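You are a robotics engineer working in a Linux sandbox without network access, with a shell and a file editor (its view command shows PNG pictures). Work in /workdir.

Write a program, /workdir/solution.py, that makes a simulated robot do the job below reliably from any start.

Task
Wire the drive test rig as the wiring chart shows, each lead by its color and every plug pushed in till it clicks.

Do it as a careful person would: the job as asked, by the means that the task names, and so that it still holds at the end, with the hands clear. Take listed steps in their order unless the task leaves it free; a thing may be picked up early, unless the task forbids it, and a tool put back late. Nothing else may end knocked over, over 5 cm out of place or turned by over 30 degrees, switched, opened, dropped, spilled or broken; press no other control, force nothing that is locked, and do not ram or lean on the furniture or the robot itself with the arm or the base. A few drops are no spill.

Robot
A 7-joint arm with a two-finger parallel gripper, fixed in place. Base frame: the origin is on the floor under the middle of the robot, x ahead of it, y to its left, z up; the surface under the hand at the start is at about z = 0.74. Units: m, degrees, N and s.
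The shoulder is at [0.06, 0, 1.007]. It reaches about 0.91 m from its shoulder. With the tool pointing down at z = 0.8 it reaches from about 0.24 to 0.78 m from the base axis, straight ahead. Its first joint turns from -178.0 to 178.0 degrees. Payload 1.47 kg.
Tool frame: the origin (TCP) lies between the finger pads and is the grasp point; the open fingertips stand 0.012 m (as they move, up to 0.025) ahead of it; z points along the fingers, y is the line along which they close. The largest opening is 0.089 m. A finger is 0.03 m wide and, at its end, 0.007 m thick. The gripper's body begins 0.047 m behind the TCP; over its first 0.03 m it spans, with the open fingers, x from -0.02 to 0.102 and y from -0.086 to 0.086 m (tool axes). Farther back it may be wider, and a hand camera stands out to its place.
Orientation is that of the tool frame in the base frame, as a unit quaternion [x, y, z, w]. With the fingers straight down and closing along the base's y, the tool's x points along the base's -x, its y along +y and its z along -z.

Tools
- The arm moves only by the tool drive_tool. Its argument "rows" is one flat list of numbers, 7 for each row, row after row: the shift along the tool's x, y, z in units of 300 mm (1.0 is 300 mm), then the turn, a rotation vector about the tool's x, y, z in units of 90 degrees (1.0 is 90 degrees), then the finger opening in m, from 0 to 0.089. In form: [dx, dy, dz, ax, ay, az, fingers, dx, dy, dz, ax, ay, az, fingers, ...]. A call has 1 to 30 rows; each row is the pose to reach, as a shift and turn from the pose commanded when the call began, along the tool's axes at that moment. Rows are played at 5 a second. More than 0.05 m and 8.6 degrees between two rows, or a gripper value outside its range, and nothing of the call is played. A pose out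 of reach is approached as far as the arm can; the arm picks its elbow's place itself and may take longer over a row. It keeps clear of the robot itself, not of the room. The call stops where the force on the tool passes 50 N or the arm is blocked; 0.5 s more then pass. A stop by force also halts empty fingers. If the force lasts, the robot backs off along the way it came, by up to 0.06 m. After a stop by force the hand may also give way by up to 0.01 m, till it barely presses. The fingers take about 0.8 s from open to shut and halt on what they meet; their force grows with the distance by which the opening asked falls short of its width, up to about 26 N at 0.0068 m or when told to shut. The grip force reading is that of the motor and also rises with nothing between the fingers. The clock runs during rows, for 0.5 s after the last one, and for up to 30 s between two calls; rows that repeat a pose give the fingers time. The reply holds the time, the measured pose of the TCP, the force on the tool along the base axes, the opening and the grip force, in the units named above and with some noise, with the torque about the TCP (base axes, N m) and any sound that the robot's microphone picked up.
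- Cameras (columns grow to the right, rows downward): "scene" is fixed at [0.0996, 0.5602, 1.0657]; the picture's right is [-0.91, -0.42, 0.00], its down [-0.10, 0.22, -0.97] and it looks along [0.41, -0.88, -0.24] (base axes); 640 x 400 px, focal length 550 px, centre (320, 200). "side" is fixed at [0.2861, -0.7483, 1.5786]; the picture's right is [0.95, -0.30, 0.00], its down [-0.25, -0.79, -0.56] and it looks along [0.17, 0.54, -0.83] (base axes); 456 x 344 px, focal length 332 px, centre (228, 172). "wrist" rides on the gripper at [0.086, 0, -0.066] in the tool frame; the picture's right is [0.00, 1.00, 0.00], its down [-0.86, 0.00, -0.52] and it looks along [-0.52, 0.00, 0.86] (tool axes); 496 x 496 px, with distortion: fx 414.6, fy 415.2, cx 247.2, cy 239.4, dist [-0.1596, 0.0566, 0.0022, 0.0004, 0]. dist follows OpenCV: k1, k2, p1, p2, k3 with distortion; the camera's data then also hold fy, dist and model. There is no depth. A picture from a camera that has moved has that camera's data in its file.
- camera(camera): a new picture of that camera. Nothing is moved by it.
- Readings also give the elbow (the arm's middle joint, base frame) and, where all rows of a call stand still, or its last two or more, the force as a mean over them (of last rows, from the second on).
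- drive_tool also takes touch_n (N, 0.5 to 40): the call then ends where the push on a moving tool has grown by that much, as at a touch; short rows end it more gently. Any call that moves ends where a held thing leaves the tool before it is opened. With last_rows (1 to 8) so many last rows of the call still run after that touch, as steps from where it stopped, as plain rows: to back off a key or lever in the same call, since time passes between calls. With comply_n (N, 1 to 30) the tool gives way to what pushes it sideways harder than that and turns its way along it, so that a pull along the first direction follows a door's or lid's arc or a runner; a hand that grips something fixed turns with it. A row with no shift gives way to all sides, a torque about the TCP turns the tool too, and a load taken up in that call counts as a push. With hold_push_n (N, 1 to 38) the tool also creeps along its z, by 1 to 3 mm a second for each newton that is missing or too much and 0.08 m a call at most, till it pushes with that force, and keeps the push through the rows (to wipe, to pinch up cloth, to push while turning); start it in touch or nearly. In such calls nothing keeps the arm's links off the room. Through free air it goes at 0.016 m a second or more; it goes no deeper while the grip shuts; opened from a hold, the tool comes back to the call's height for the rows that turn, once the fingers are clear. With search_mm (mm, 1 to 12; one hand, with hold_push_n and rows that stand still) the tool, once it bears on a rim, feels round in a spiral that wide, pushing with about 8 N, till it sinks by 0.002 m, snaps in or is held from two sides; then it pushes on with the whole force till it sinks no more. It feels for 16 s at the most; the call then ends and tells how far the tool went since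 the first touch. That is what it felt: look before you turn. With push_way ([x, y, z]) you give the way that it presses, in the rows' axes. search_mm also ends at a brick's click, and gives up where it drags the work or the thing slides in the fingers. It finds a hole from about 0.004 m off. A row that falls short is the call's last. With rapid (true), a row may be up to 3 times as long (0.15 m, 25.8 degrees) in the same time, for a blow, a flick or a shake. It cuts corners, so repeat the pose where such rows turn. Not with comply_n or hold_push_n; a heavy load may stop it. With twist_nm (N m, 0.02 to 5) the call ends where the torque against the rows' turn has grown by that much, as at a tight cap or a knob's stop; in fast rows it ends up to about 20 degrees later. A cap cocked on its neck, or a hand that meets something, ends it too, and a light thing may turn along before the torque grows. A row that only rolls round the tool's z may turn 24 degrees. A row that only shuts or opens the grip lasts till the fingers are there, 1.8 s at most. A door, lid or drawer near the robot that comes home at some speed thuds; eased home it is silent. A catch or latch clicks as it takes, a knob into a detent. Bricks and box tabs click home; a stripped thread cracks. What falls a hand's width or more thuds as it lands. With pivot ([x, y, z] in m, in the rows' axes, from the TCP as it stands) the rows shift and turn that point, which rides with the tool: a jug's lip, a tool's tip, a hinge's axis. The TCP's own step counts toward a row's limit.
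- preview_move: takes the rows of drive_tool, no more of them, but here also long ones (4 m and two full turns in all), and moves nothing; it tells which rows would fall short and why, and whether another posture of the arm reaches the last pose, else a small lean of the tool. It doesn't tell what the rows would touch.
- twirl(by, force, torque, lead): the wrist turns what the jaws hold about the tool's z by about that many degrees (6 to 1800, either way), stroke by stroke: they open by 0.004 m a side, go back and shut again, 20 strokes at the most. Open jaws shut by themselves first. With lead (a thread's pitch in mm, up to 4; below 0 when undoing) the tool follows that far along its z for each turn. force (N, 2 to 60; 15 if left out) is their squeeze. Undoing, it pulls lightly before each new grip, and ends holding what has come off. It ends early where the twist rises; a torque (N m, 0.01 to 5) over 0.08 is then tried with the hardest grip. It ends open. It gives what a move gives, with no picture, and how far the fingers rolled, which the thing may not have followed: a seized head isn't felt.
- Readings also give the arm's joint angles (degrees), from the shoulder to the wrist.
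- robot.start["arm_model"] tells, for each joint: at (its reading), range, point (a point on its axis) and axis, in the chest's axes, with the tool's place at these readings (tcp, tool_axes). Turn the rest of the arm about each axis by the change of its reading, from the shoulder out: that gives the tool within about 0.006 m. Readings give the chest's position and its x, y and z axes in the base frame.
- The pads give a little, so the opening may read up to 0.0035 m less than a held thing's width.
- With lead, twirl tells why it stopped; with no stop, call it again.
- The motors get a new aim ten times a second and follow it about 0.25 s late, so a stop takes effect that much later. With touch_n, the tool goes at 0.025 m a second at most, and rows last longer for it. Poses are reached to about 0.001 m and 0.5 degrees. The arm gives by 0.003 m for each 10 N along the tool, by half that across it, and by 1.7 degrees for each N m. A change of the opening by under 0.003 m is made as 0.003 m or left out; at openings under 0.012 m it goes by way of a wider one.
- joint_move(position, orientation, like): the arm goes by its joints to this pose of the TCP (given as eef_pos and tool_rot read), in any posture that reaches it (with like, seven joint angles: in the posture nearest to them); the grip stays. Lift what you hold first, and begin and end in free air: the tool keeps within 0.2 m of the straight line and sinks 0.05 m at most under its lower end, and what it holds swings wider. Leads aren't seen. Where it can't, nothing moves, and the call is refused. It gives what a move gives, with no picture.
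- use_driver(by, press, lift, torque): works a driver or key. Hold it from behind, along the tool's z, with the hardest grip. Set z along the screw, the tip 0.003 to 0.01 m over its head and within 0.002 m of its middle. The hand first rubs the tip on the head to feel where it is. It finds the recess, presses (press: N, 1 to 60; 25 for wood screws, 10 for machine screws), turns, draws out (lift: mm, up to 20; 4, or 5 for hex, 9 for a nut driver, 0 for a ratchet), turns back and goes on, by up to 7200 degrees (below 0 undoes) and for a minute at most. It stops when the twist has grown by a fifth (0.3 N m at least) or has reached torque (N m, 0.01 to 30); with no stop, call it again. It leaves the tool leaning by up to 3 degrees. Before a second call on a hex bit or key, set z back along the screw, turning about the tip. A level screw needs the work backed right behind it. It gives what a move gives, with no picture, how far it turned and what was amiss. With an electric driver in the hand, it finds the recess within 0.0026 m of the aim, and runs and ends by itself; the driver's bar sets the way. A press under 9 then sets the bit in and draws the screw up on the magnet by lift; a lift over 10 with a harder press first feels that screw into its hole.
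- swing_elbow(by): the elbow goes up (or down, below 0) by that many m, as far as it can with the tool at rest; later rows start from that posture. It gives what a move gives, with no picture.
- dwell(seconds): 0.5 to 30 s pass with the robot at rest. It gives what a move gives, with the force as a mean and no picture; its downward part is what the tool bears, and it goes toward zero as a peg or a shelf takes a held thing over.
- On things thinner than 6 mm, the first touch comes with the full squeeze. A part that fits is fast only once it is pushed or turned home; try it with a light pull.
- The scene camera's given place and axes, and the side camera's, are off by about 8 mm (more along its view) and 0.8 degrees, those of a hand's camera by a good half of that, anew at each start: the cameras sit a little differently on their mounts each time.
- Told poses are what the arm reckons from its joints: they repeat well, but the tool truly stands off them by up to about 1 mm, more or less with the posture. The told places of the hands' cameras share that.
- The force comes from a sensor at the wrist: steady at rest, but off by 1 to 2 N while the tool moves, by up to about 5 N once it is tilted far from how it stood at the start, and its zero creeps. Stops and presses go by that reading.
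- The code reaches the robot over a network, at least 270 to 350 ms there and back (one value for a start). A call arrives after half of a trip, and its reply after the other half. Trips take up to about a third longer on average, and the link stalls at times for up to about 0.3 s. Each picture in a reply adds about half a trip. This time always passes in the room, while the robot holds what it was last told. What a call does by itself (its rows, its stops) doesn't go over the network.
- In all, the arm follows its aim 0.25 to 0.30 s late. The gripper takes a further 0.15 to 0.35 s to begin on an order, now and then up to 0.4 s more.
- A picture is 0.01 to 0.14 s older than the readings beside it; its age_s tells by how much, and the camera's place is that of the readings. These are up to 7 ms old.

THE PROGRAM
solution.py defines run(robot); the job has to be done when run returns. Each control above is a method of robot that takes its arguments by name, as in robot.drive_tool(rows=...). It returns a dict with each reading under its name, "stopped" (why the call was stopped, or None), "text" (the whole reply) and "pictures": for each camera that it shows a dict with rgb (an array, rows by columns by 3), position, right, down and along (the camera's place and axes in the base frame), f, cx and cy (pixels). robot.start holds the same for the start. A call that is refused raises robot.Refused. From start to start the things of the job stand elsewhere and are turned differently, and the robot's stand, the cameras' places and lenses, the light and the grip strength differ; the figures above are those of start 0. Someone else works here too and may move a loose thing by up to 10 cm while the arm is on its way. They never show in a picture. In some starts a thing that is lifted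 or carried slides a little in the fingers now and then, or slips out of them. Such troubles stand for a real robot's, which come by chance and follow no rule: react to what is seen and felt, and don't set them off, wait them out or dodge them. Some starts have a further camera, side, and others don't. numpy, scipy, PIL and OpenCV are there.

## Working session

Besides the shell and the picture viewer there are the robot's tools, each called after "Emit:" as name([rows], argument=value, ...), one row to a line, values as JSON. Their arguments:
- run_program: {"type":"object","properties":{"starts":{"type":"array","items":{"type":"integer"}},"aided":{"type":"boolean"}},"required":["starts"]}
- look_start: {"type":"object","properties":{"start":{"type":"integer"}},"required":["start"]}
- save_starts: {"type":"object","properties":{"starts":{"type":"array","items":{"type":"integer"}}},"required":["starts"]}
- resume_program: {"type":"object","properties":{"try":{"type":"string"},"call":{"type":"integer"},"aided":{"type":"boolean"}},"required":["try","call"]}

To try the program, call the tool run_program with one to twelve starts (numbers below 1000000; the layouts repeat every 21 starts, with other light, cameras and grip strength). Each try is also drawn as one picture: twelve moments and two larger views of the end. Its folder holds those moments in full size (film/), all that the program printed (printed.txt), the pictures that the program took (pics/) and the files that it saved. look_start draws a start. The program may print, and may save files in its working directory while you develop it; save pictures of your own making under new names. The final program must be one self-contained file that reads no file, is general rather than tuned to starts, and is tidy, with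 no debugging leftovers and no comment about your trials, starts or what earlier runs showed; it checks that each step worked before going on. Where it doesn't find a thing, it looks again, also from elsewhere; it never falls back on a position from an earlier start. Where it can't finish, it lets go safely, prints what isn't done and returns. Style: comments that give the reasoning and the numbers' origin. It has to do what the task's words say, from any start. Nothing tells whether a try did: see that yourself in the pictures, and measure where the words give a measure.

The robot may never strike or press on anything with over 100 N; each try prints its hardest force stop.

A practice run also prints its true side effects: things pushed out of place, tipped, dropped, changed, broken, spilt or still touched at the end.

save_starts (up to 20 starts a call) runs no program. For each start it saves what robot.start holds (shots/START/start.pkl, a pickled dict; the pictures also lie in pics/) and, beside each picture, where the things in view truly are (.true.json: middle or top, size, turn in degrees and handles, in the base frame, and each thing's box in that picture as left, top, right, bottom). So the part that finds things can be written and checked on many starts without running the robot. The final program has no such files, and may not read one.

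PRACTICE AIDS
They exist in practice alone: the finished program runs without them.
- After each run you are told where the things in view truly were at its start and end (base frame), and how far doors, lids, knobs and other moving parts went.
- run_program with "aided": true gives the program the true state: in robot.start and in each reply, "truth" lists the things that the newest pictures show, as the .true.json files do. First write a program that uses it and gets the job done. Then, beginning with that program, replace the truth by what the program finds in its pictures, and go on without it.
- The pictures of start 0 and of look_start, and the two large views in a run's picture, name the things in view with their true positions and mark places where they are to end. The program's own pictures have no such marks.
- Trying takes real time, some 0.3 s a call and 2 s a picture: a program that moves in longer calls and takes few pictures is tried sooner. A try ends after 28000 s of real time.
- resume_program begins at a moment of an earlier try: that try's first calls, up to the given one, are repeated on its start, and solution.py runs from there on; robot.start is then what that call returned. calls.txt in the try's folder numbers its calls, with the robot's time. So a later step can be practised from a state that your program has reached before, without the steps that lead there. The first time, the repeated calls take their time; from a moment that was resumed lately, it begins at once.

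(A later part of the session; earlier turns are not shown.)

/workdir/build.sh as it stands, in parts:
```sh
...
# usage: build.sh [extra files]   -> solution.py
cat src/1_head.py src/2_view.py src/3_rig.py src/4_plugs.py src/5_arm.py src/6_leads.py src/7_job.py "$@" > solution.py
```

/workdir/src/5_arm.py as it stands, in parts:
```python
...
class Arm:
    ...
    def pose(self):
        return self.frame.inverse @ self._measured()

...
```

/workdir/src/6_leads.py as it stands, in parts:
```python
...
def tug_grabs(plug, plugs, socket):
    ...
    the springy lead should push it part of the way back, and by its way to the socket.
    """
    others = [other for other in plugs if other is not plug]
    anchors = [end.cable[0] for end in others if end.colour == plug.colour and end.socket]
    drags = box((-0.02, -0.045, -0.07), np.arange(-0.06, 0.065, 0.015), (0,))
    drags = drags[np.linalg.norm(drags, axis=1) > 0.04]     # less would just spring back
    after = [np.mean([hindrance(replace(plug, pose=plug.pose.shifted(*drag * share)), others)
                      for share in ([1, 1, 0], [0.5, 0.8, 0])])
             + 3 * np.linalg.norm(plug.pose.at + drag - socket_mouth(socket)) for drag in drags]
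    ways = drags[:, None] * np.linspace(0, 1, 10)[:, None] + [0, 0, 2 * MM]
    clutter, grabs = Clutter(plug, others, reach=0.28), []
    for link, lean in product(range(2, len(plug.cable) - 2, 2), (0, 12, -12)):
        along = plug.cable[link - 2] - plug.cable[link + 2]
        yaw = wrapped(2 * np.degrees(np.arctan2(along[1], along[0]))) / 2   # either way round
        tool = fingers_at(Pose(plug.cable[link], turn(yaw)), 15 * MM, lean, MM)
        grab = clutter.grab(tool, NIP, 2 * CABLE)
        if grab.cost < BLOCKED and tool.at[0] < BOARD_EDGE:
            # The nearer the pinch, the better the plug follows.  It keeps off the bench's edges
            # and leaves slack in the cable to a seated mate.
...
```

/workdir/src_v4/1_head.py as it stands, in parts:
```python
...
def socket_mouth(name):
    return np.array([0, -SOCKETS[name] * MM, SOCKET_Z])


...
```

```bash
cd /workdir && sed -n 1,290p src/7_job.py
```

```text
# ---------------------------------------------------------------------------------------------
# The job
# ---------------------------------------------------------------------------------------------

CARRY_Z = 0.085         # TCP height at which fingertips and a held plug pass over seated plugs
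TRAVEL_Z = 0.12         # and at which they pass over the modules
TAUT_Z = 0.24           # and at which any seated cable that hung on a finger would be taut
EASY = 1.2              # hindrance up to which a plug is taken without thought of a tug
TRIES = 12              # steps spent on one lead before it is given up
GENTLE = 3              # N: the least that is surely felt on the move; a latch bears 7 N
GIVE = np.array([0.35, 0.2, 0.2]) * MM      # what the hand yields to 1 N on a held plug

# The hand's poses for the calibration, about a point on the row of sockets: mm, yaw and lean.
CLOSE_UPS = [((-30, 100, 120), 0, 20), ((-35, 20, 115), 25, 15), ((-25, 0, 115), 0, 0),
             ((-35, -20, 115), -25, 15), ((-60, 0, 110), 0, 35), ((-30, -100, 120), 0, 20)]


class NoRoom(Trouble):
    """A plug cannot be taken where it lies."""


class NoRoute(NoRoom):
    """No posture of the arm both takes a plug as it lies and brings it to its goal."""


def raised(pose, z=CARRY_Z):
    return pose.shifted(z=max(0.0, z - pose.at[2]))


def grip_of(tool, plug):
    """Where a plug sits in the tool's frame once the fingers have shut and squared it."""
    ahead = turn(tool.yaw)[:, 0]
    at = tool.at + ahead * ((plug.at - tool.at) @ ahead)
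    return tool.inverse @ Pose(np.r_[at[:2], plug.at[2]], turn(tool.yaw))


def lean_of(grip):
    """How far the hand leans while it holds a plug level."""
    return np.degrees(np.arcsin(grip.axes[2, 0]))


class Job:
    def __init__(self, robot):
        self.robot = robot
        self.arm = Arm(robot)
        self.close_ups = []         # pictures of the sockets, and of plugs in the fingers' middle,
        self.centred = []           # for the calibration
        self.filled = set()         # sockets that hold their plugs
        self.unsound = []           # those plugs among them that were last seen standing out
        self.plugs = []             # seated and loose, as last seen
        self.sights = []            # what they were seen in
        self.held = None            # the plug in the fingers and its pose in the tool's frame
        self.tackled = []           # where plugs lay when they were gone for,
        self.grabbed = []           # and where the fingers have gone down
        self.tries = dict.fromkeys(CHART, 0)
        self.presses = dict.fromkeys(SOCKETS, 0)

    # -- Getting about --------------------------------------------------------------------------

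    def rewind(self, winding, near, aside=0):
        """Take up a fresh posture of a winding, high over the bench and back from the rig.

        With the upper arm upright, the first and third joints are in line and a posture may
        come out twisted by half a turn.  So the hand leans back until the arm leans forward.
        """
        arm = self.arm
        at = np.array([-0.13, np.clip(near[1], -0.62, -0.05), 0.2])
        for lean in (0, -10, -20, -30, -40):
            pose = Pose(at, hand_axes(arm.bearing(at) + aside * winding, lean))
            joints = arm.kinematics.posture(arm.frame @ pose, winding)[0]
            if joints[1] > 20:
                break
        arm.move(raised(arm.aim, 0.17))
        arm.rewind(pose, joints)

    def travel(self, *stops, **options):
        """Take the empty hand through stops, from a fresh posture if this one would not do."""
        if not self.arm.can_follow(stops):
            self.rewind(self.arm.winding, stops[-1].at, aside=20)
        self.arm.go(*stops, **options)

    def prepare(self, route):
        """Put the arm into a posture that follows a route; returns whether there is one."""
        arm = self.arm
        swings = {winding: arm.swing_for(route[::-1], winding) for winding in (1, -1)}
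        note("swings", swings, arm.winding, arm.at_ease)
        if swings[arm.winding] < 40 and arm.at_ease and arm.can_follow(route):
            return True
        winding = min(swings, key=swings.get)
        for aside in (0, 25) if swings[winding] < 70 else ():
            self.rewind(winding, route[0].at, aside)
            if arm.can_follow(route):
                return True
        return False

    # -- Looking --------------------------------------------------------------------------------

    def overlook(self, point, height, slant):
        """A pose from which the hand camera sees a point from that height, `slant` off the tool.

        The hand heads for the rig as far as the wrist's present winding lets it with ease,
        and leans as far as it must to reach.
        """
        arm = self.arm
        yaw = arm.winding * max(0.0, arm.winding * arm.bearing(point) + 15)
        # The camera sits 86 mm behind and 66 mm above the TCP.
        offset = [86 * MM - height * np.tan(np.radians(slant)), 0, height - 66 * MM]
        for lean in (-10, 0, 10, 20, 30):
            pose = Pose(point + turn(yaw, lean) @ offset, hand_axes(yaw, lean))
            if arm.swing_for([pose], arm.winding) < np.inf:
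                break
        return pose

    def sweep(self, x, ys, z, height, slant):
        """Pictures of points along the row, each with the tool's pose; the nearer end first."""
        arm, shots = self.arm, []
        for y in ys if arm.pose.at[1] > np.mean(ys) else ys[::-1]:
            with suppress(Trouble):     # wherever the hand stopped, the picture is true
                self.travel(raised(arm.aim, TRAVEL_Z),
                            self.overlook(np.array([x, y, z]), height, slant), opening=OPEN)
            shots.append((arm.picture(), arm.frame @ arm.pose))
        return shots

    def survey(self, between=False):
        """Pictures that cover the bench before the rig.

        For a second look the hand goes between its usual places, and sees from farther back.
        """
        if between:
            return self.sweep(-0.1, [0.06, -0.11, -0.33, -0.55, -0.72], 0, height=0.3, slant=35)
        return self.sweep(-0.16, [0.0, -0.22, -0.44, -0.66], 0, height=0.36, slant=27)

    def sorted_out(self, shots):
        arm = self.arm
        return [Sight(View(picture, arm.frame, arm.mount_error), arm.frame.inverse @ tool, OPEN)
                for picture, tool in shots]

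    def look_round(self):
        """Pictures to the left, ahead and to the right of where the hand stands."""
        arm, pictures = self.arm, []
        at = raised(arm.aim, BENCH_Z + 0.25).at
        for yaw in (35, 0, -35):
            arm.move(Pose(at, hand_axes(yaw, 10)))
            pictures.append(arm.picture())
        return pictures

    def find_rig(self):
        """Place the rig from afar, then from above, and then by its sockets from close by."""
        arm = self.arm
        rig = locate_rig(self.robot.start["pictures"].values()) or locate_rig(self.look_round())
        for attempt in range(3) if rig else ():
            arm.frame = rig
            rig = locate_rig([picture for picture, _ in self.survey(between=attempt == 1)])
            if not rig:
                rig = arm.frame
                continue
            arm.frame = rig
            # The station lies 18 degrees to the side that the wrist's winding serves.
            shoulder = rig.inverse(arm.kinematics.shoulder)
            station = np.array([0, np.clip(shoulder[1] + 0.32 * arm.winding * shoulder[0],
                                           -0.53, -0.13), 0])
            self.rewind(arm.winding, station, aside=20)
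            self.close_ups = []
            for at, yaw, lean in CLOSE_UPS:
                with suppress(Trouble):
                    self.travel(Pose(station + np.array(at) * MM, hand_axes(yaw, lean)), rest=1)
                self.close_ups.append(arm.picture())
            arm.frame, arm.mount_error, agreeing = calibrate(
                self.close_ups, rig, np.zeros(6), [20 * MM, 8 * MM, 3 * MM])
            note("calibrated", arm.frame, arm.mount_error, agreeing)
            if agreeing.sum() >= 14:        # of the 22 to 26 sockets that the six pictures show
                return
            note("RECAL")
        raise Trouble("the rig was not found")

    def seen_plugs(self, colour):
        """The distinct loose plugs of a colour in the sights, the best matched first."""
        plugs = []
        for plug in sorted((plug for sight in self.sights for plug in find_plugs(sight, colour)),
                           key=lambda plug: -plug.match):
            if plug.match > 0.55 and all(np.linalg.norm(plug.pose.at - other.pose.at) > 14 * MM
                                         for other in plugs):
                plugs.append(plug)
        return plugs

    def count_ends(self, colour):
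        """A lead's loose plugs.  A socket counts as emptied or filled if they bear that out."""
        evidence = {socket: in_socket(self.sights, socket) for socket in CHART[colour]}
        if not self.free_sockets(colour) and min(evidence.values()) > 0.4:
            return []
        plugs = self.seen_plugs(colour)
        for socket in sorted(evidence, key=evidence.get):
            surplus = len(plugs) - len(self.free_sockets(colour))
            note("DOUBT", socket, evidence[socket], surplus) if socket in self.filled and evidence[socket] < 0.4 else None
            if surplus > 0 and evidence[socket] < 0.4:
                note("OUT", socket) if socket in self.filled else None
                self.filled.discard(socket)
            elif surplus < 0 and evidence[socket] > 0.7:
                note("IN", socket) if socket not in self.filled else None
                self.filled.add(socket)
        return plugs[:len(self.free_sockets(colour))]

    def take_stock(self):
        """Survey the bench: which sockets hold their plugs, and where the other plugs lie."""
        self.sights = []
        for between in (False, True):
            self.sights += self.sorted_out(self.survey(between))
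            loose = [plug for colour in CHART for plug in self.count_ends(colour)]
            if len(loose) + len(self.filled) == len(SOCKETS):
                break
            note("MISSING", between, [c for c in CHART if len(self.free_sockets(c)) > sum(p.colour == c for p in loose)])
        seated = [Plug(COLOUR_OF[socket], seated_at(socket), socket=socket)
                  for socket in SOCKETS if socket in self.filled]
        self.plugs = [with_cable(self.sights, plug) for plug in seated + loose]
        note("FLIP", [q for p, q in zip(seated + loose, self.plugs) if p.pose is not q.pose]) if any(p.pose is not q.pose for p, q in zip(seated + loose, self.plugs)) else None
        note("stock", self.plugs, len(self.sights), self.arm.frame, self.arm.mount_error)

    def inspect(self):
        """Look at the seated plugs from close by, for any that a pull has eased out again.

        Plugs that are home measure within 1 mm and 3 degrees; eased ones stand out by 3 mm.
        """
        sights = self.sorted_out(self.sweep(-BODY[0] / 2, -np.linspace(0.05, 0.62, 5), SOCKET_Z,
                                            height=0.16, slant=30))
        self.unsound = []
        for plug in (plug for plug in self.plugs if plug.socket):
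            sight = min(sights, key=lambda sight: abs(
                sight.view.project(plug.pose.at)[0] - sight.view.centre[0]))
            seen, fit = fit_plug([sight], plug, [4 * MM, 1.5 * MM, 0.5 * MM, 0, 2, 8])
            note("seat", plug.socket, plug.pose.step_to(seen.pose), fit)
            if seen.pose.at[0] < plug.pose.at[0] - 1.7 * MM or abs(seen.pose.yaw) > 6 or fit < 0.33:
                note("UNSOUND", plug.socket, plug.pose.step_to(seen.pose), fit)
                self.unsound.append(seen)

    # -- Deciding -------------------------------------------------------------------------------

    def free_sockets(self, colour):
        return [socket for socket in CHART[colour] if socket not in self.filled]

    def around(self, plug):
        return [other for other in self.plugs if other is not plug]

    def pair(self, colour):
        """Which plug of a lead goes next, and into which socket.

        The left one goes left, so that the lead does not cross itself.  That one goes first
        which is free, whose way is short, whose cable will not hang over the other and which
        has not been gone for in vain.
        """
        plugs = [plug for plug in self.plugs if plug.colour == colour and not plug.socket]
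        sockets = self.free_sockets(colour)
        if len(plugs) < 2:
            return plugs[0], min(sockets, key=lambda name: abs(socket_mouth(name)
                                                               - plugs[0].pose.at)[1])
        left = sum(plug.pose.axes[:, 1] for plug in plugs)
        plugs.sort(key=lambda plug: -plug.pose.at @ left)
        costs = [np.interp(hindrance(plug, self.plugs), [0, EASY, EASY + 0.1], [0, EASY, 2 * EASY])
                 + min(hindrance(mate, [strand(socket, plug.cable[-1])]), 1.5 * EASY)
                 + 4 * np.linalg.norm((socket_mouth(socket) - plug.pose.at)[:2])
                 + sum(np.linalg.norm(at - plug.pose.at) < 8 * MM for at in self.tackled)
                 for plug, mate, socket in zip(plugs, plugs[::-1], sockets)]
        note("pair", np.array(costs))
        return plugs[np.argmin(costs)], sockets[np.argmin(costs)]

    def wire_next(self):
        """Work on the next loose plug; returns whether there was any."""
        order = [colour for colour in plan_order(self.plugs, self.sights)
                 if self.tries[colour] < TRIES]
        if not order:
            return False
        note("order", order)
        begun = [colour for colour in order if len(self.free_sockets(colour)) == 1]
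        plug, socket = self.pair((begun + order)[0])
        self.tries[plug.colour] += 1
        self.tackled.append(plug.pose.at)
        note("connect", socket, plug)
        try:
            self.connect(plug, socket)
        except NoRoom:
            self.tug(plug, socket)
        return True

    def connect(self, plug, socket):
        """Plug a plug in, or else lay it down before its socket with a better heading."""
        try:
            self.take(plug, seated_at(socket))
        except NoRoute:
            # Both windings of the wrist can take a plug that heads away from the shoulder.
            before = seated_at(socket).at - [0.08, 0, 0]
            spot = free_spot(replace(plug, pose=lying_at(before, self.arm.bearing(before))),
```

```bash
cd /workdir && sed -n 290,560p src/7_job.py; cat src/dev_tail.py; cat st.py
```

```text
            spot = free_spot(replace(plug, pose=lying_at(before, self.arm.bearing(before))),
                             self.around(plug))
            note("TRANSFER", plug, spot)
            self.take(plug, spot)
            self.lay_down(spot)
        else:
            self.plug_in(socket)

    def mend_next(self):
        """Press home a plug that stands out of its socket; returns whether there was any."""
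        self.inspect()
        for plug in self.unsound:
            if self.presses[plug.socket] < 2:
                self.presses[plug.socket] += 1
                self.press_home(plug)
                return True
        return False

    # -- Handling a plug ------------------------------------------------------------------------

    def untried(self, grabs):
        """The grabs by their cost, which rises with each earlier one like it."""
        costs = [grab.cost + sum((abs(grab.tool.step_to(tool)) < [5 * MM] * 3 + [7] * 3).all()
                                 for tool in self.grabbed) for grab in grabs]
        return [replace(grabs[i], cost=costs[i]) for i in np.argsort(costs)]

    def reach(self, grab):
        """Bring the fingers down to where they shut, the last of the way by touch."""
        arm, stops = self.arm, grab.stops
        self.grabbed.append(grab.tool)
        near = stops[0].at[2] + (0.04 if grab.cost > 0.15 else 0.015)
        arm.go(backed(stops[0], CARRY_Z), backed(stops[0], near), opening=grab.opening)
        if (not arm.move(*stops[-3 if grab.slide.any() else -1:], step=4 * MM, touch_n=GENTLE)
                and np.linalg.norm(arm.pose.at - grab.tool.at) > 4 * MM):
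            raise Trouble("something lay in the fingers' way")

    def shut_on(self, plug, pose):
        """Shut the fingers on a plug that was seen in a pose; returns whether they hold it."""
        tool = self.arm.pose
        self.arm.grip(0.0)
        if -1.5 * MM < self.arm.gap - BODY[1] < 0.6 * MM:       # the pads give a little
            self.held = plug, grip_of(tool, pose)
        return self.held is not None

    def take(self, plug, goal):
        """Have a close look at a plug and take it, in a posture that brings it to a goal."""
        arm, others = self.arm, self.around(plug)
        # Once tugs have not helped, a tighter place is tried, too.
        limit = min(BLOCKED, EASY + 0.3 * max(0, self.tries[plug.colour] - 3))
        grabs = [grab for grab in self.untried(plug_grabs(plug, others)) if grab.cost <= limit]
        for grab in grabs:
            end = goal @ grip_of(grab.tool, plug.pose).inverse
            if self.prepare([backed(grab.tool, TRAVEL_Z), grab.tool, backed(grab.tool, CARRY_Z),
                             raised(end.shifted(x=-0.04)), end.shifted(x=0.005)]):
                break
        else:
            if grabs and abs(wrapped(plug.pose.yaw - arm.bearing(plug.pose.at))) > 25:
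                raise NoRoute("the wrist could not turn the plug that far")
            raise NoRoom("there was no room for the fingers")
        arm.go(backed(grab.tool, TRAVEL_Z), backed(grab.tool, CARRY_Z), opening=AJAR)
        sight = arm.sight()
        seen = match_plug(sight, plug.colour, plug.pose.at, plug.pose.yaw + np.arange(-30, 31, 10))
        if seen.match < 0.45:
            note("GONE", seen)
            raise Trouble("the plug was no longer where it had been seen")
        seen, fit = fit_plug([sight], seen, [2 * MM, 2 * MM, 1 * MM, 2, 3, 6])
        planned = grab.cost  # note
        grab = plug_grabs(seen, others, [grab.hold])[0]
        note("take", seen, fit, plug.pose.step_to(seen.pose), grab.hold, planned, grab.cost, grab.slide / MM)
        if grab.cost > min(BLOCKED, limit + 1):
            raise NoRoom("there was no room for the fingers")
        self.reach(grab)
        if not self.shut_on(plug, seen.pose):
            raise Trouble(f"the fingers shut to {arm.gap / MM:.1f} mm, not on the plug's sides")
        ahead, back = turn(seen.pose.yaw)[:, 0], way_out(seen, others)
        if back and not grab.slide[2] and grab.slide @ ahead < MM:
            note("DRAW", plug.colour, back / MM, grab.slide / MM)
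            lifted = arm.aim.shifted(z=CABLE)
            arm.move(lifted, lifted.shifted(*-back * ahead), step=5 * MM, touch_n=GENTLE)

    def tug(self, plug, socket):
        """Pinch a plug's cable and drag the plug to where it can be taken."""
        arm = self.arm
        for grab in self.untried(tug_grabs(plug, self.plugs, socket)):
            if self.prepare([backed(grab.tool, TRAVEL_Z), grab.tool, grab.tool.shifted(*grab.drag)]):
                break
        else:
            raise Trouble("there was no room to pinch the cable")
        note("TUG", plug, grab.tool, grab.cost, grab.slide / MM, grab.drag / MM)
        arm.go(backed(grab.tool, TRAVEL_Z), opening=NIP)
        self.reach(grab)
        arm.grip(0.0)
        lifted = arm.aim.shifted(z=2 * MM)
        if not arm.move(lifted, lifted.shifted(*grab.drag), step=6 * MM, touch_n=GENTLE):
            note("TAUT", arm.pose.at - lifted.at, arm.force)
            arm.move(arm.aim.shifted(*-0.25 * grab.drag), step=6 * MM, touch_n=GENTLE)
        note("tugged", arm.gap)
        self.release(NIP, TAUT_Z)

    def carry(self, goal):
        """Bring the held plug to a pose, over everything else and minding the cable's pull."""
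        arm = self.arm
        tool = goal @ self.held[1].inverse
        if not arm.move(backed(arm.aim, CARRY_Z), raised(tool), tool, step=0.01, touch_n=5):
            raise Trouble("the plug slipped out" if arm.gap < 10 * MM else "the way was blocked")

    def lay_down(self, spot):
        arm = self.arm
        self.carry(spot.shifted(z=0.012))
        arm.move(arm.aim.shifted(z=-0.012), step=4 * MM, touch_n=2)
        self.release(AJAR, TAUT_Z)

    def release(self, opening, height):
        """Open, and draw the fingers out the way they came, up to a height.

        A seated cable that a finger has pushed taut rides up and hooks on the pad's upper
        edge.  Then the hand goes down again and toward the rig, till the cable falls off.
        """
        arm = self.arm
        arm.grip(opening)
        self.held, low = None, arm.aim
        for _ in range(4):
            out = backed(low, CARRY_Z).shifted(x=-3 * MM)
            if (arm.move(out, raised(out, height), step=0.01, touch_n=GENTLE)
                    or not arm.reply["stopped"]):
                return
            note("HOOKED", arm.pose, arm.force)
            low = low.shifted(x=np.clip(-0.06 - low.at[0], 0, 0.02))
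            arm.move(Pose(np.r_[low.at[:2], arm.aim.at[2]], low.axes), low.shifted(z=BODY[2]),
                     step=5 * MM, touch_n=GENTLE)

    def regard(self):
        """Look at the held plug before the sockets: refine the calibration, and see whether
        the plug has slid in the fingers."""
        arm, (plug, grip) = self.arm, self.held
        sight = arm.sight()
        seen, fit = fit_plug([sight], Plug(plug.colour, arm.pose @ grip),
                             [3 * MM, 1 * MM, 3 * MM, 0, 6, 0], held=True)
        note("held", seen, fit, grip.step_to(arm.pose.inverse @ seen.pose), arm.pose, grip)
        # Its rounded edges make a plug look 0.7 mm ahead and up to 2.8 degrees nose down.
        slid = grip.step_to(arm.pose.inverse @ seen.pose) * [1, 0, 1, 0, 1, 0] - [
            0.7 * MM, 0, 0, 0, 2.8 - 0.15 * lean_of(grip), 0]
        if np.linalg.norm(slid[:3]) > 1.8 * MM or abs(slid[4]) > 2.5:       # over 3 times the noise
            note("SLID", plug.colour, slid)
            self.held = plug, grip.stepped(slid)
        middle = (arm.frame @ arm.pose)(arm.pose.inverse(seen.pose.at) * [1, 0, 1])
        self.centred.append((sight.view.picture, middle, sight.view.project(seen.pose.at)[0]))
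        self.close_ups.append(sight.view.picture)
        arm.frame, arm.mount_error, _ = calibrate(self.close_ups, arm.frame, arm.mount_error,
                                                  [5 * MM], self.centred)

    def press(self, line, idle, rim):
        """Push the held plug along a line through a tool pose, stage by stage, and ease off.

        On the way in, the tool advances as the push grows, up to the latch's 13 to 20 N.  So a
        nose that is still at `rim` under 12 N has missed the hole.  From 27 N on the plug would
        slide in the fingers.  The line gives way to the socket's push from the sides.
        Returns whether the latch took, and the depth of the first touch unless it was given.
        """
        arm, aside = self.arm, np.zeros(3)
        for aim in np.arange(arm.aim.at[0] - line.at[0], 20 * MM, 2.5 * MM):
            took = arm.heard("snap") or arm.heard("click")
            load, depth = arm.force - idle, arm.pose.at[0] - line.at[0]
            note("push", round(aim / MM, 1), (line.at - arm.pose.at) / MM, -load, arm.reply.get("heard"))
            if rim is None and load[0] < -3:
                rim = depth
            if took or load[0] < -25 or load[0] < -12 and depth < rim + 1.2 * MM:
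                break
            aside += 0.5 * GIVE * load * [0, 1, 1]
            arm.move(line.shifted(*aside + [aim + 2.5 * MM, 0, 0]), step=1.5 * MM, rest=2)
        arm.move(arm.aim.shifted(*GIVE * load), step=1.5 * MM)
        return took, rim

    def plug_in(self, socket):
        """Push the held plug into a socket until its latch is heard; feel for it if need be."""
        arm, (plug, grip) = self.arm, self.held
        nose, rim = KINDS[plug.colour].nose[0] * MM, None
        # From this far back, the socket's bright rim shows well apart from the plug's nose.
        waiting = seated_at(socket).shifted(x=-nose - (25 + 1.2 * lean_of(grip)) * MM)
        self.carry(waiting)
        for search_mm in (0, 4, 7):
            arm.go(waiting @ self.held[1].inverse, step=5 * MM, rest=1)
            self.regard()
            grip, found = self.held[1], np.zeros(3)
            line = seated_at(socket) @ grip.inverse
            if line(finger_shapes(arm.gap)[0])[:, 0].max() > MM:
                raise Trouble("the plug has slid too far back in the fingers")
            arm.go(line.shifted(x=-nose - 5 * MM), step=0.01, rest=2)
            idle = arm.force
            if search_mm:
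                arm.feel(search_mm)
                found = (arm.pose @ grip)([BODY[0] / 2 + nose / 2, 0, 0]) - socket_mouth(socket)
                note("FELT", socket, search_mm, found / MM, arm.pose)
            took, rim = self.press(line.shifted(0, *found[1:]), idle, rim)
            if took:
                self.filled.add(socket)
                self.release(AJAR, CARRY_Z)
                return
            note("BLOCKED", socket, search_mm, ((arm.pose @ grip).at - seated_at(socket).at) / MM, arm.gap)
            arm.move(arm.aim.shifted(x=-nose - 8 * MM), step=3 * MM)
            if arm.gap < 10 * MM:
                break
        raise Trouble("the plug did not go in")

    def press_home(self, plug):
        """Take hold of a plug that stands out of its socket, set it straight and press it in."""
        arm = self.arm
        for lean in (0, 10, 20, 30):
            tool = fingers_at(plug.pose, PAD_FRONT - MM, lean, SOCKET_Z - 4 * MM)
            if self.prepare([backed(tool, TRAVEL_Z), tool, tool.shifted(x=0.01)]):
                break
        else:
            raise Trouble("the plug was out of reach")
        arm.go(backed(tool, TRAVEL_Z), opening=AJAR)
        self.reach(Grab(tool, AJAR, np.zeros(3), cost=1))
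        arm.move(arm.aim, rest=2)
        idle = arm.force
        if self.shut_on(plug, plug.pose):
            line = seated_at(plug.socket) @ self.held[1].inverse
            arm.move(line.shifted(x=arm.aim.at[0] - line.at[0]), step=MM, rest=2)
            took, _ = self.press(line, idle, rim=-np.inf)
            note("PRESS", plug.socket, took, arm.gap, (arm.pose.at - line.at) / MM)
        elif arm.gap < 10 * MM:
            note("EMPTY", plug.socket)
            self.filled.discard(plug.socket)
        self.release(AJAR, CARRY_Z)

    def let_go(self):
        """Lay down whatever is in the fingers, and lift the hand clear."""
        arm = self.arm
        if self.held and arm.gap > 10 * MM:
            plug, grip = self.held
            try:
                self.lay_down(free_spot(replace(plug, pose=arm.pose @ grip), self.around(plug)))
                return
            except Trouble:     # then straight down, clear of the seated plugs
                back = arm.aim.shifted(x=min(0.0, -0.07 - arm.aim.at[0]))
                arm.move(back, back.shifted(z=BODY[2] / 2 - (back @ grip).at[2]), step=5 * MM,
                         touch_n=GENTLE)
        self.release(AJAR, TAUT_Z)

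    def do(self):
        self.find_rig()
        for _ in range(70):     # 14 plugs, and room for setbacks
            try:
                self.take_stock()
                if not (self.wire_next() or self.mend_next()):
                    break
            except Trouble as trouble:
                note("TROUBLE", trouble)
                print(f"Setback: {trouble}.")
                self.let_go()
        self.arm.move(raised(self.arm.aim, TAUT_Z).shifted(x=-0.05))


def run(robot):
    job = Job(robot)
    try:
        job.do()
    except (Trouble, robot.Refused) as trouble:
        print(f"Giving up: {trouble}.")
        with suppress(robot.Refused):
            job.let_go()
    undone = ([socket for socket in SOCKETS if socket not in job.filled]
              + [plug.socket for plug in job.unsound if plug.socket in job.filled])
    for socket in undone:
        print(f"Not done: the {COLOUR_OF[socket]} plug is not home in {socket}.")
    if not undone:
        print("All plugs are home.")


# ---- development only
import pickle as _pickle, time as _time, traceback as _tb
np.set_printoptions(precision=4, suppress=True, linewidth=200)
_log, _lines, _loud, _taps = [], [], [], []
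def _show(x):
    if isinstance(x, Pose): return '<%s y%.1f p%.1f r%.1f>' % ((x.at * 1000).round(1), x.yaw, np.degrees(np.arcsin(x.axes[2, 0])), np.degrees(np.arcsin(x.axes[2, 1])))
    if isinstance(x, Plug): return '%s%s%.2f' % (x.colour, _show(x.pose), x.match)
    if isinstance(x, (list, tuple)): return '[' + ', '.join(map(_show, x)) + ']'
    if isinstance(x, dict): return '{' + ', '.join(f'{k}: {_show(v)}' for k, v in x.items()) + '}'
    if isinstance(x, float): return '%.3f' % x
    if isinstance(x, np.ndarray): return str(x.round(4 if abs(x).max() < 0.1 or x.size == 6 else 2))
    return str(x)
def _plain(x):
    if isinstance(x, Pose): return ('Pose', x.at, x.axes)
    if isinstance(x, Plug): return ('Plug', x.colour, _plain(x.pose), x.match, x.socket, x.cable)
    if isinstance(x, (list, tuple)): return [_plain(v) for v in x]
    if isinstance(x, dict): return {k: _plain(v) for k, v in x.items()}
    if isinstance(x, Exception): return str(x)
    return x if isinstance(x, (str, int, float, np.ndarray, np.generic, type(None))) else None
def note(*a):
    _log.append(('note', a[0], _plain(a[1:]))); _lines.append(' '.join(map(_show, a)))
    if a[0].isupper(): _loud.append('#%d ' % _taps[0].n + _lines[-1][:170])
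class _Tap:
    def __init__(s, robot):
        s._r = robot; s.start = robot.start; s.Refused = robot.Refused; s.n = 0
    def __getattr__(s, name):
        f = getattr(s._r, name)
        def call(**kw):
            try: r = f(**kw)
            except s.Refused as e:
                _log.append((name, kw, str(e))); note('REFUSED', name, e); raise
            s.n += 1
            if s.n > 1500: raise RuntimeError('too many calls')
            if 'pop' in str(r.get('heard')): note('POP')
            q = dict(r); q['n'] = s.n
            if r.get('pictures'):
                q['pictures'] = {c: {**p, 'rgb': cv2.imencode('.png', p['rgb'])[1]} for c, p in r['pictures'].items()}
            _log.append((name, kw, q))
            if 'eef_pos' in r:
                extra = {k: v for k, v in r.items() if k not in ('mean force','stopped','text','time_s','eef_pos','tool_rot','ft_force','ft_torque','finger_gap','grasp_force','joint angles','elbow',"joints allow a turn about the tool's z of",'chest position','chest axes','truth','pictures') and not k.startswith('stopped')}
                _lines.append('      #%d %s t=%s p=%s F=%s gap=%s q=%s %s %s' % (s.n, name[:5], r['time_s'], r['eef_pos'], r.get('mean force', r['ft_force']), r['finger_gap'], [round(x) for x in r['joint angles']], (r['stopped'] or '')[:90], extra or ''))
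            else: _lines.append('      #%d %s %s' % (s.n, name, r['text'][:200] if name != 'camera' else ''))
            return r
        return call
_run = run
def run(robot):
    tap = _Tap(robot); _taps.append(tap); t = _time.time()
    try: _run(tap)
    except Exception: note('CRASH'); print(_tb.format_exc()); _lines.append(_tb.format_exc())
    finally:
        _pickle.dump((robot.start, _log), open('log.pkl', 'wb')); open('log.txt', 'w').write('\n'.join(_lines) + '\n')
        open('loud.txt', 'w').write('\n'.join(_loud) + '\n')
        print('wall %.0f cpu %.0f calls %d' % (_time.time() - t, _time.process_time(), tap.n))
import sys,glob,re
for d in sorted(sum([glob.glob(f'runs/{a}*') for a in sys.argv[1:]],[]),key=lambda d:(d[:8],int(d.split('start')[1].split('_')[0]))):
    try: L=[l for l in open(d+'/loud.txt').read().split('\n') if l]
    except FileNotFoundError: L=['no log']
    print('==',d,open(d+'/printed.txt').read().strip().replace('\n',' | ')[-300:])
    for l in L[:14]: print('   ',re.sub(r' +',' ',re.sub(r' p-?[\d.]+ r-?[\d.]+','',l))[:120])
    if len(L)>14: print('    ...',len(L))
```

```bash
cd /workdir && python - <<'E'
import re
p='src/6_leads.py'
s=open(p).read()
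old="""             + 3 * np.linalg.norm(plug.pose.at + drag - socket_mouth(socket)) for drag in drags]
"""
new="""             + 3 * np.linalg.norm(plug.pose.at + drag - socket_mouth(socket))
             + 0.3 * (drag[0] > -0.04) for drag in drags]       # sideways alone helps least
"""
assert old in s
open(p,'w').write(s.replace(old,new))
E
./build.sh src/dev_tail.py && python -c "import solution"
```

```text
(no output)
```

Emit:
run_program(starts=[21,24,27,29,34,40])

```text
start 21: the program ran to its end; ended at 1295 s after 667 calls; force stops 0; side effects: none; picture: runs/021_start21/film.png
truly, at the start (base frame, m): red lead middle [0.282, 0.014, 0.743]; red plug middle [0.377, 0.033, 0.747], turned -93.0 degrees; red plug middle [0.375, -0.015, 0.746], turned -93.0 degrees; black lead middle [0.397, 0.023, 0.743]; black plug middle [0.496, 0.001, 0.746], turned -117.0 degrees; black plug middle [0.475, -0.042, 0.746], turned -117.0 degrees; orange lead middle [0.349, -0.193, 0.743]; orange plug middle [0.449, -0.114, 0.746], turned -65.0 degrees; orange plug middle [0.475, -0.157, 0.746], turned -64.0 degrees; white lead middle [0.363, -0.204, 0.745]; white plug middle [0.458, -0.21, 0.747], turned -110.0 degrees; white plug middle [0.444, -0.257, 0.746], turned -109.0 degrees; blue lead middle [0.338, -0.394, 0.743]; blue plug middle [0.435, -0.326, 0.746], turned -67.0 degrees; blue plug middle [0.454, -0.37, 0.746], turned -67.0 degrees; yellow lead middle [0.399, -0.478, 0.743]
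truly, at the end (base frame, m): red lead middle [0.455, 0.067, 0.767]; red plug middle [0.546, 0.103, 0.782], turned -90.0 degrees; red plug middle [0.546, 0.031, 0.782], turned -90.0 degrees; black lead middle [0.452, -0.058, 0.765]; black plug middle [0.547, -0.009, 0.782], turned -90.0 degrees; black plug middle [0.547, -0.108, 0.782], turned -90.0 degrees; orange lead middle [0.446, -0.2, 0.764]; orange plug middle [0.546, -0.049, 0.782], turned -88.0 degrees; orange plug middle [0.547, -0.311, 0.782], turned -90.0 degrees; white lead middle [0.457, -0.207, 0.763]; white plug middle [0.546, -0.187, 0.782], turned -92.0 degrees; white plug middle [0.547, -0.249, 0.782], turned -90.0 degrees; blue lead middle [0.446, -0.252, 0.763]; blue plug middle [0.549, -0.148, 0.782], turned -90.0 degrees; blue plug middle [0.549, -0.351, 0.782], turned -90.0 degrees; yellow lead middle [0.458, -0.444, 0.763]
Setback: the fingers shut to 0.0 mm, not on the plug's sides.
All plugs are home.
wall 1066 cpu 193 calls 667

start 24: the program ran to its end; ended at 1054 s after 572 calls; force stops 0; side effects: none; picture: runs/021_start24/film.png
truly, at the start (base frame, m): red lead middle [0.395, 0.52, 0.743]; red plug middle [0.483, 0.559, 0.746], turned -81.0 degrees; red plug middle [0.491, 0.512, 0.746], turned -81.0 degrees; black lead middle [0.347, 0.387, 0.743]; black plug middle [0.445, 0.411, 0.746], turned -90.0 degrees; black plug middle [0.445, 0.363, 0.746], turned -90.0 degrees; orange lead middle [0.385, 0.344, 0.749]; orange plug middle [0.507, 0.355, 0.747], turned -91.0 degrees; orange plug middle [0.506, 0.307, 0.746], turned -92.0 degrees; white lead middle [0.413, 0.22, 0.743]; white plug middle [0.507, 0.199, 0.746], turned -117.0 degrees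; white plug middle [0.485, 0.156, 0.746], turned -117.0 degrees; blue lead middle [0.374, 0.061, 0.743]; blue plug middle [0.492, 0.071, 0.746], turned -97.0 degrees; blue plug middle [0.486, 0.023, 0.746], turned -97.0 degrees; yellow lead middle [0.327, -0.01, 0.743]
truly, at the end (base frame, m): red lead middle [0.455, 0.467, 0.765]; red plug middle [0.546, 0.503, 0.782], turned -90.0 degrees; red plug middle [0.546, 0.431, 0.782], turned -90.0 degrees; black lead middle [0.452, 0.341, 0.763]; black plug middle [0.547, 0.391, 0.782], turned -90.0 degrees; black plug middle [0.547, 0.292, 0.782], turned -90.0 degrees; orange lead middle [0.441, 0.225, 0.766]; orange plug middle [0.547, 0.351, 0.782], turned -89.0 degrees; orange plug middle [0.547, 0.089, 0.782], turned -90.0 degrees; white lead middle [0.456, 0.181, 0.763]; white plug middle [0.546, 0.212, 0.782], turned -90.0 degrees; white plug middle [0.546, 0.151, 0.782], turned -90.0 degrees; blue lead middle [0.446, 0.151, 0.762]; blue plug middle [0.548, 0.252, 0.782], turned -90.0 degrees; blue plug middle [0.548, 0.049, 0.782], turned -90.0 degrees; yellow lead middle [0.457, -0.043, 0.764]
Setback: the way was blocked.
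All plugs are home.
wall 838 cpu 147 calls 572

start 27: the program ran to its end; ended at 1151 s after 609 calls; force stops 0; side effects: none; picture: runs/021_start27/film.png
truly, at the start (base frame, m): red lead middle [0.541, -0.021, 0.743]; red plug middle [0.637, -0.026, 0.746], turned -108.0 degrees; red plug middle [0.623, -0.072, 0.746], turned -108.0 degrees; black lead middle [0.441, -0.105, 0.743]; black plug middle [0.536, -0.142, 0.746], turned -125.0 degrees; black plug middle [0.508, -0.181, 0.746], turned -125.0 degrees; orange lead middle [0.369, -0.19, 0.743]; orange plug middle [0.488, -0.242, 0.747], turned -123.0 degrees; orange plug middle [0.46, -0.28, 0.746], turned -124.0 degrees; white lead middle [0.486, -0.24, 0.743]; white plug middle [0.58, -0.261, 0.746], turned -117.0 degrees; white plug middle [0.558, -0.304, 0.746], turned -117.0 degrees; blue lead middle [0.347, -0.274, 0.743]; blue plug middle [0.445, -0.338, 0.746], turned -135.0 degrees; blue plug middle [0.412, -0.372, 0.746], turned -135.0 degrees; yellow lead middle [0.246, -0.411, 0.743]
truly, at the end (base frame, m): red lead middle [0.688, -0.098, 0.764]; red plug middle [0.777, -0.137, 0.782], turned -135.0 degrees; red plug middle [0.727, -0.188, 0.782], turned -135.0 degrees; black lead middle [0.596, -0.185, 0.761]; black plug middle [0.698, -0.216, 0.781], turned -135.0 degrees; black plug middle [0.628, -0.286, 0.782], turned -135.0 degrees; orange lead middle [0.566, -0.294, 0.779]; orange plug middle [0.67, -0.244, 0.782], turned -135.0 degrees; orange plug middle [0.485, -0.429, 0.782], turned -137.0 degrees; white lead middle [0.484, -0.304, 0.763]; white plug middle [0.572, -0.343, 0.782], turned -135.0 degrees; white plug middle [0.528, -0.386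, 0.782], turned -135.0 degrees; blue lead middle [0.454, -0.315, 0.762]; blue plug middle [0.599, -0.315, 0.781], turned -131.0 degrees; blue plug middle [0.458, -0.459, 0.782], turned -135.0 degrees; yellow lead middle [0.327, -0.461, 0.764]
All plugs are home.
wall 978 cpu 166 calls 609

start 29: the program ran to its end; ended at 1194 s after 620 calls; force stops 0; side effects: none; picture: runs/021_start29/film.png
truly, at the start (base frame, m): red lead middle [0.38, 0.349, 0.743]; red plug middle [0.472, 0.378, 0.746], turned -87.0 degrees; red plug middle [0.474, 0.33, 0.746], turned -87.0 degrees; black lead middle [0.455, 0.449, 0.743]; black plug middle [0.556, 0.441, 0.746], turned -108.0 degrees; black plug middle [0.541, 0.395, 0.746], turned -108.0 degrees; orange lead middle [0.382, 0.274, 0.742]; orange plug middle [0.509, 0.293, 0.746], turned -92.0 degrees; orange plug middle [0.508, 0.245, 0.746], turned -92.0 degrees; white lead middle [0.466, 0.203, 0.743]; white plug middle [0.562, 0.201, 0.746], turned -105.0 degrees; white plug middle [0.549, 0.155, 0.746], turned -105.0 degrees; blue lead middle [0.415, 0.011, 0.745]; blue plug middle [0.5, 0.091, 0.746], turned -61.0 degrees; blue plug middle [0.523, 0.049, 0.746], turned -61.0 degrees; yellow lead middle [0.349, -0.022, 0.743]
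truly, at the end (base frame, m): red lead middle [0.505, 0.467, 0.765]; red plug middle [0.596, 0.503, 0.782], turned -90.0 degrees; red plug middle [0.596, 0.431, 0.782], turned -90.0 degrees; black lead middle [0.501, 0.341, 0.765]; black plug middle [0.597, 0.391, 0.782], turned -90.0 degrees; black plug middle [0.597, 0.292, 0.782], turned -90.0 degrees; orange lead middle [0.491, 0.22, 0.761]; orange plug middle [0.597, 0.351, 0.782], turned -90.0 degrees; orange plug middle [0.597, 0.089, 0.782], turned -90.0 degrees; white lead middle [0.506, 0.182, 0.763]; white plug middle [0.596, 0.212, 0.782], turned -90.0 degrees; white plug middle [0.596, 0.151, 0.782], turned -90.0 degrees; blue lead middle [0.495, 0.147, 0.764]; blue plug middle [0.598, 0.252, 0.782], turned -90.0 degrees; blue plug middle [0.598, 0.05, 0.782], turned -90.0 degrees; yellow lead middle [0.508, -0.049, 0.762]
Setback: the plug did not go in.
All plugs are home.
wall 986 cpu 162 calls 620

start 34: the program ran to its end; ended at 1120 s after 588 calls; force stops 0; side effects: none; picture: runs/021_start34/film.png
truly, at the start (base frame, m): red lead middle [0.511, -0.06, 0.743]; red plug middle [0.586, -0.12, 0.746], turned -143.0 degrees; red plug middle [0.547, -0.149, 0.746], turned -143.0 degrees; black lead middle [0.63, -0.077, 0.743]; black plug middle [0.712, -0.136, 0.746], turned -139.0 degrees; black plug middle [0.676, -0.167, 0.746], turned -140.0 degrees; orange lead middle [0.462, -0.203, 0.742]; orange plug middle [0.589, -0.226, 0.746], turned -111.0 degrees; orange plug middle [0.572, -0.271, 0.746], turned -111.0 degrees; white lead middle [0.43, -0.266, 0.743]; white plug middle [0.519, -0.304, 0.746], turned -128.0 degrees; white plug middle [0.489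, -0.342, 0.746], turned -128.0 degrees; blue lead middle [0.37, -0.302, 0.743]; blue plug middle [0.458, -0.38, 0.746], turned -143.0 degrees; blue plug middle [0.42, -0.409, 0.746], turned -143.0 degrees; yellow lead middle [0.277, -0.427, 0.743]
truly, at the end (base frame, m): red lead middle [0.749, -0.101, 0.76]; red plug middle [0.777, -0.137, 0.782], turned -135.0 degrees; red plug middle [0.727, -0.188, 0.782], turned -135.0 degrees; black lead middle [0.595, -0.185, 0.765]; black plug middle [0.698, -0.216, 0.782], turned -135.0 degrees; black plug middle [0.628, -0.286, 0.782], turned -135.0 degrees; orange lead middle [0.501, -0.262, 0.761]; orange plug middle [0.669, -0.244, 0.782], turned -134.0 degrees; orange plug middle [0.484, -0.429, 0.782], turned -135.0 degrees; white lead middle [0.486, -0.301, 0.762]; white plug middle [0.572, -0.343, 0.782], turned -135.0 degrees; white plug middle [0.528, -0.386, 0.782], turned -135.0 degrees; blue lead middle [0.452, -0.32, 0.762]; blue plug middle [0.601, -0.316, 0.782], turned -133.0 degrees; blue plug middle [0.458, -0.459, 0.782], turned -135.0 degrees; yellow lead middle [0.328, -0.46, 0.764]
Setback: something lay in the fingers' way.
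All plugs are home.
wall 892 cpu 151 calls 588

start 40: the program ran to its end; ended at 1023 s after 550 calls; force stops 0; side effects: none; picture: runs/021_start40/film.png
truly, at the start (base frame, m): red lead middle [0.367, 0.482, 0.743]; red plug middle [0.457, 0.515, 0.746], turned -85.0 degrees; red plug middle [0.462, 0.468, 0.746], turned -85.0 degrees; black lead middle [0.362, 0.335, 0.743]; black plug middle [0.444, 0.394, 0.746], turned -68.0 degrees; black plug middle [0.462, 0.35, 0.746], turned -68.0 degrees; orange lead middle [0.418, 0.245, 0.744]; orange plug middle [0.537, 0.293, 0.746], turned -77.0 degrees; orange plug middle [0.547, 0.247, 0.746], turned -78.0 degrees; white lead middle [0.459, 0.148, 0.75]; white plug middle [0.548, 0.176, 0.746], turned -86.0 degrees; white plug middle [0.552, 0.128, 0.746], turned -86.0 degrees; blue lead middle [0.375, 0.162, 0.743]; blue plug middle [0.48, 0.113, 0.746], turned -126.0 degrees; blue plug middle [0.456, 0.072, 0.746], turned -126.0 degrees; yellow lead middle [0.39, -0.023, 0.743]
truly, at the end (base frame, m): red lead middle [0.505, 0.467, 0.765]; red plug middle [0.596, 0.503, 0.782], turned -90.0 degrees; red plug middle [0.596, 0.431, 0.782], turned -90.0 degrees; black lead middle [0.501, 0.341, 0.765]; black plug middle [0.597, 0.391, 0.782], turned -90.0 degrees; black plug middle [0.596, 0.292, 0.782], turned -90.0 degrees; orange lead middle [0.491, 0.21, 0.762]; orange plug middle [0.596, 0.351, 0.782], turned -90.0 degrees; orange plug middle [0.597, 0.089, 0.782], turned -90.0 degrees; white lead middle [0.506, 0.181, 0.77]; white plug middle [0.596, 0.212, 0.782], turned -90.0 degrees; white plug middle [0.596, 0.151, 0.782], turned -90.0 degrees; blue lead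 middle [0.495, 0.154, 0.763]; blue plug middle [0.598, 0.252, 0.782], turned -90.0 degrees; blue plug middle [0.598, 0.049, 0.782], turned -90.0 degrees; yellow lead middle [0.507, -0.043, 0.764]
All plugs are home.
wall 897 cpu 154 calls 550
```

```bash
cd /workdir && python st.py 021; for d in runs/021*; do echo $d; grep '^seat' $d/log.txt | tail -14 | awk '{$1="";print}' | sed 's/  */ /g' | python -c "
import sys,re
o=[]
for l in sys.stdin:
    m=re.match(r' (.*) \[(.*)\] (.*)',l); v=[float(x) for x in m[2].split()]
    o.append('%.1f/%.1f/%.2f'%(v[0]*1000,v[5],float(m[3])))
print(' '.join(o))"; done
```

```text
== runs/021_start21 Setback: the fingers shut to 0.0 mm, not on the plug's sides. | All plugs are home. | wall 1066 cpu 193 calls 667
    #211 TUG orange<[ -11.7 -212.2 6.5] y70.0>0.77 <[ -61.2 -311.3 28.9] y43.0> 5.312 [0. 0. 0.] [-45. 15. 0.]
    #231 TUG orange<[ -14.1 -219.4 6.5] y70.0>0.85 <[ -64.7 -312.6 26.3] y40.5> 4.654 [0. 0. 0.] [-45. 15. 0.]
    #251 TUG orange<[ -14.1 -231.4 6.5] y70.0>0.83 <[ -65. -316.2 28.9] y47.0> 4.796 [0. 0. 0.] [-45. 15. 0.]
    #271 TUG orange<[ -15.3 -237.7 6.5] y70.0>0.83 <[ -63.5 -318.3 26.3] y40.0> 4.438 [0. 0. 0.] [-45. 15. 0.]
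    #291 TUG orange<[ -14.4 -254.2 6.5] y60.0>0.86 <[-128.2 -342.1 26.3] y-12.0> 2.321 [0. 0. 0.] [-70. 15. 0.]
    #311 TUG orange<[ -21.6 -310.3 6.5] y20.0>0.84 <[-127.5 -345.9 28.9] y12.0> 2.557 [0. 0. 0.] [-70. -45. 0.]
    #603 TROUBLE the fingers shut to 0.0 mm, not on the plug's sides
    #626 SLID green [ 0.0015 -0. 0.0017 -0. 4.4578 -0. ]
== runs/021_start24 Setback: the way was blocked. | All plugs are home. | wall 838 cpu 147 calls 572
    #44 FLIP [blue<[ -69.9 -431.8 6.5] y-10.0>0.91]
    #77 FLIP [blue<[ -67.5 -433. 6.5] y-10.0>0.93]
    #109 FLIP [blue<[ -68.7 -431.8 6.5] y-10.0>0.93]
    #153 SLID blue [-0.0001 -0. 0.0001 -0. -2.6946 0. ]
    #281 TUG black<[ -50.4 -176.8 6.5] y-20.0>0.92 <[-115.7 -149. 26.3] y-24.0> 1.031 [0. 0. 0.] [-45. -60. 0.]
    #408 TROUBLE the way was blocked
    #467 SLID yellow [-0.0007 0. -0.0004 -0. -2.6666 0. ]
== runs/021_start27 All plugs are home. | wall 978 cpu 166 calls 609
    #77 TRANSFER red<[-169.5 19.7 6.5] y90.0>0.91 <[-93. 0. 6.5] y38.1>
    #180 SLID black [-0.0023 0. 0.0002 -0. 2.3167 0. ]
    #273 FLIP [white<[ -30. -269.5 6.5] y10.0>0.87]
    #279 TUG white<[ -30. -269.5 6.5] y10.0>0.87 <[ -63.9 -277.6 26.3] y18.0> 0.720 [0. 0. 0.] [-45. -15. 0.]
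    #298 FLIP [white<[ -28.5 -269.5 6.5] y10.0>0.87]
    #302 TUG white<[ -28.5 -269.5 6.5] y10.0>0.87 <[ -74. -280.9 26.3] y16.0> 0.776 [0. 0. 0.] [-45. -15. 0.]
    #428 DRAW blue 28.136 [-23.56 -18.57 0. ]
    #432 SLID blue [-0.0007 0. -0.0025 -0. -1.5103 0. ]
    #438 BLOCKED CONTROLLER DATA 0 [-13.65 -0.01 0.49] 0.017
    #441 SLID blue [ 0.0003 0. -0.0017 0. 3.6515 0. ]
    #443 FELT CONTROLLER DATA 4 [ 1.69 -0.17 -0.4 ] <[ -27.9 -250.5 70. ] y0.3>
== runs/021_start29 Setback: the plug did not go in. | All plugs are home. | wall 986 cpu 162 calls 620
    #61 BLOCKED BATTERY OUT 0 [-6.59 -0.62 -0.08] 0.017
    #66 FELT BATTERY OUT 4 [ 0.79 -0.56 0.28] <[-28.2 -0.5 66.3] y0.1>
    #282 TUG black<[-30.9 -85.3 6.5] y30.0>0.77 <[ -61.4 -102.4 26.3] y26.0> 0.683 [0. 0. 0.] [-45. -30. 0.]
    #378 DRAW blue 2.249 [0. 0. 0.]
    #448 DRAW yellow 3.559 [0. 0. 0.]
    #510 TUG green<[ -22.8 -504.1 6.5] y10.0>0.73 <[-161. -552.5 28.9] y34.0> 1.682 [0. 0. 0.] [-45. -60. 0.]
    #540 SLID green [ 0.004 -0. 0.0027 0. -0.0821 0. ]
    #545 BLOCKED MOTOR DRIVER B 0 [-13.25 0.99 0.66] 0.017
    #548 SLID green [-0.0006 0. 0.0007 0. -5.2611 0. ]
    #550 FELT MOTOR DRIVER B 4 [11.65 -0.74 0.95] <[ -22.5 -534.7 69.3] y0.2>
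    #555 BLOCKED MOTOR DRIVER B 4 [7.76 0.25 1.54] 0.007
    #556 TROUBLE the plug did not go in
    #581 SLID green [-0.0013 0. 0.0006 -0. 2.7869 -0. ]
== runs/021_start34 Setback: something lay in the fingers' way. | All plugs are home. | wall 892 cpu 151 calls 588
    #100 BLOCKED BATTERY OUT 0 [-2.68 -0.17 1.03] 0.017
    #105 FELT BATTERY OUT 4 [0.75 0.05 1.31] <[-26. 0.1 68.5] y-0.0>
    #111 BLOCKED BATTERY OUT 4 [-2.88 -0.1 1.47] 0.017
    #114 SLID red [-0.001 0. 0.0001 -0. 5.0197 -0. ]
    #116 FELT BATTERY OUT 7 [ 0.75 -0.21 -0.32] <[-27.6 -0.1 65.2] y-0.2>
    #371 TROUBLE something lay in the fingers' way
    #451 TUG black<[-56.1 -54.1 6.5] y40.0>0.77 <[-82.4 -77.2 26.3] y44.0> 0.744 [0. 0. 0.] [-45. -15. 0.]
== runs/021_start40 All plugs are home. | wall 897 cpu 154 calls 550
    #343 TUG orange<[ -55.5 -263.5 6.5] y40.0>0.79 <[-180.6 -296.3 26.3] y-40.0> 1.783 [0. 0. 0.] [-45. 60. 0.]
    #438 DRAW black 2.004 [0. 0. 0.]
    #507 DRAW green 29.195 [-14.61 -26.2 0. ]
runs/021_start21
-0.1/0.1/0.51 -0.4/-1.5/0.47 0.0/-0.8/0.48 -0.2/2.0/0.51 0.6/-0.0/0.58 0.3/-0.0/0.40 -0.4/-2.0/0.47 -0.0/0.0/0.49 0.4/-0.1/0.50 0.3/0.8/0.46 0.5/0.1/0.48 0.5/0.4/0.39 0.3/-0.3/0.46 0.8/-0.9/0.43
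runs/021_start24
0.7/0.9/0.52 0.9/-0.3/0.44 0.7/0.1/0.59 0.5/0.3/0.50 0.9/0.7/0.61 1.0/-0.0/0.40 0.6/-0.5/0.48 0.6/0.2/0.49 0.5/-0.3/0.54 0.1/1.7/0.43 0.5/-0.1/0.53 0.6/-0.0/0.40 0.4/-0.9/0.47 0.6/0.1/0.42
runs/021_start27
0.1/-0.7/0.50 0.1/0.0/0.44 -0.4/0.2/0.55 -0.1/-0.5/0.52 0.4/0.1/0.60 0.2/3.3/0.41 0.5/0.1/0.45 0.3/-0.2/0.48 0.6/-2.1/0.53 0.4/0.9/0.44 0.6/-0.1/0.50 0.6/0.1/0.41 0.7/-0.5/0.47 1.1/-0.1/0.41
runs/021_start29
0.5/1.0/0.56 0.5/0.7/0.49 0.7/0.1/0.62 0.5/0.2/0.56 0.9/0.1/0.62 1.0/0.9/0.44 0.2/-0.1/0.46 -0.3/-0.9/0.49 0.7/-0.7/0.57 0.4/-0.2/0.46 0.5/0.3/0.55 0.2/-0.2/0.44 0.6/-0.1/0.50 0.8/-0.7/0.44
runs/021_start34
0.5/-0.9/0.51 -0.1/-0.0/0.47 0.2/-0.0/0.47 -0.5/1.0/0.51 0.5/-0.2/0.54 -0.2/2.0/0.39 -0.0/-0.2/0.47 -0.1/0.2/0.48 0.2/0.2/0.51 0.5/-0.2/0.46 1.0/0.0/0.47 0.3/1.1/0.40 1.0/0.4/0.44 0.4/-1.4/0.40
runs/021_start40
-0.2/1.0/0.48 0.1/-2.1/0.42 0.2/0.3/0.52 -0.0/-0.1/0.49 0.1/0.1/0.53 0.3/1.2/0.39 -0.4/0.6/0.44 -0.1/-1.3/0.48 0.2/-0.8/0.50 0.1/1.9/0.41 0.3/0.1/0.49 0.4/-0.2/0.39 -0.3/-1.3/0.44 0.4/-0.6/0.40
```

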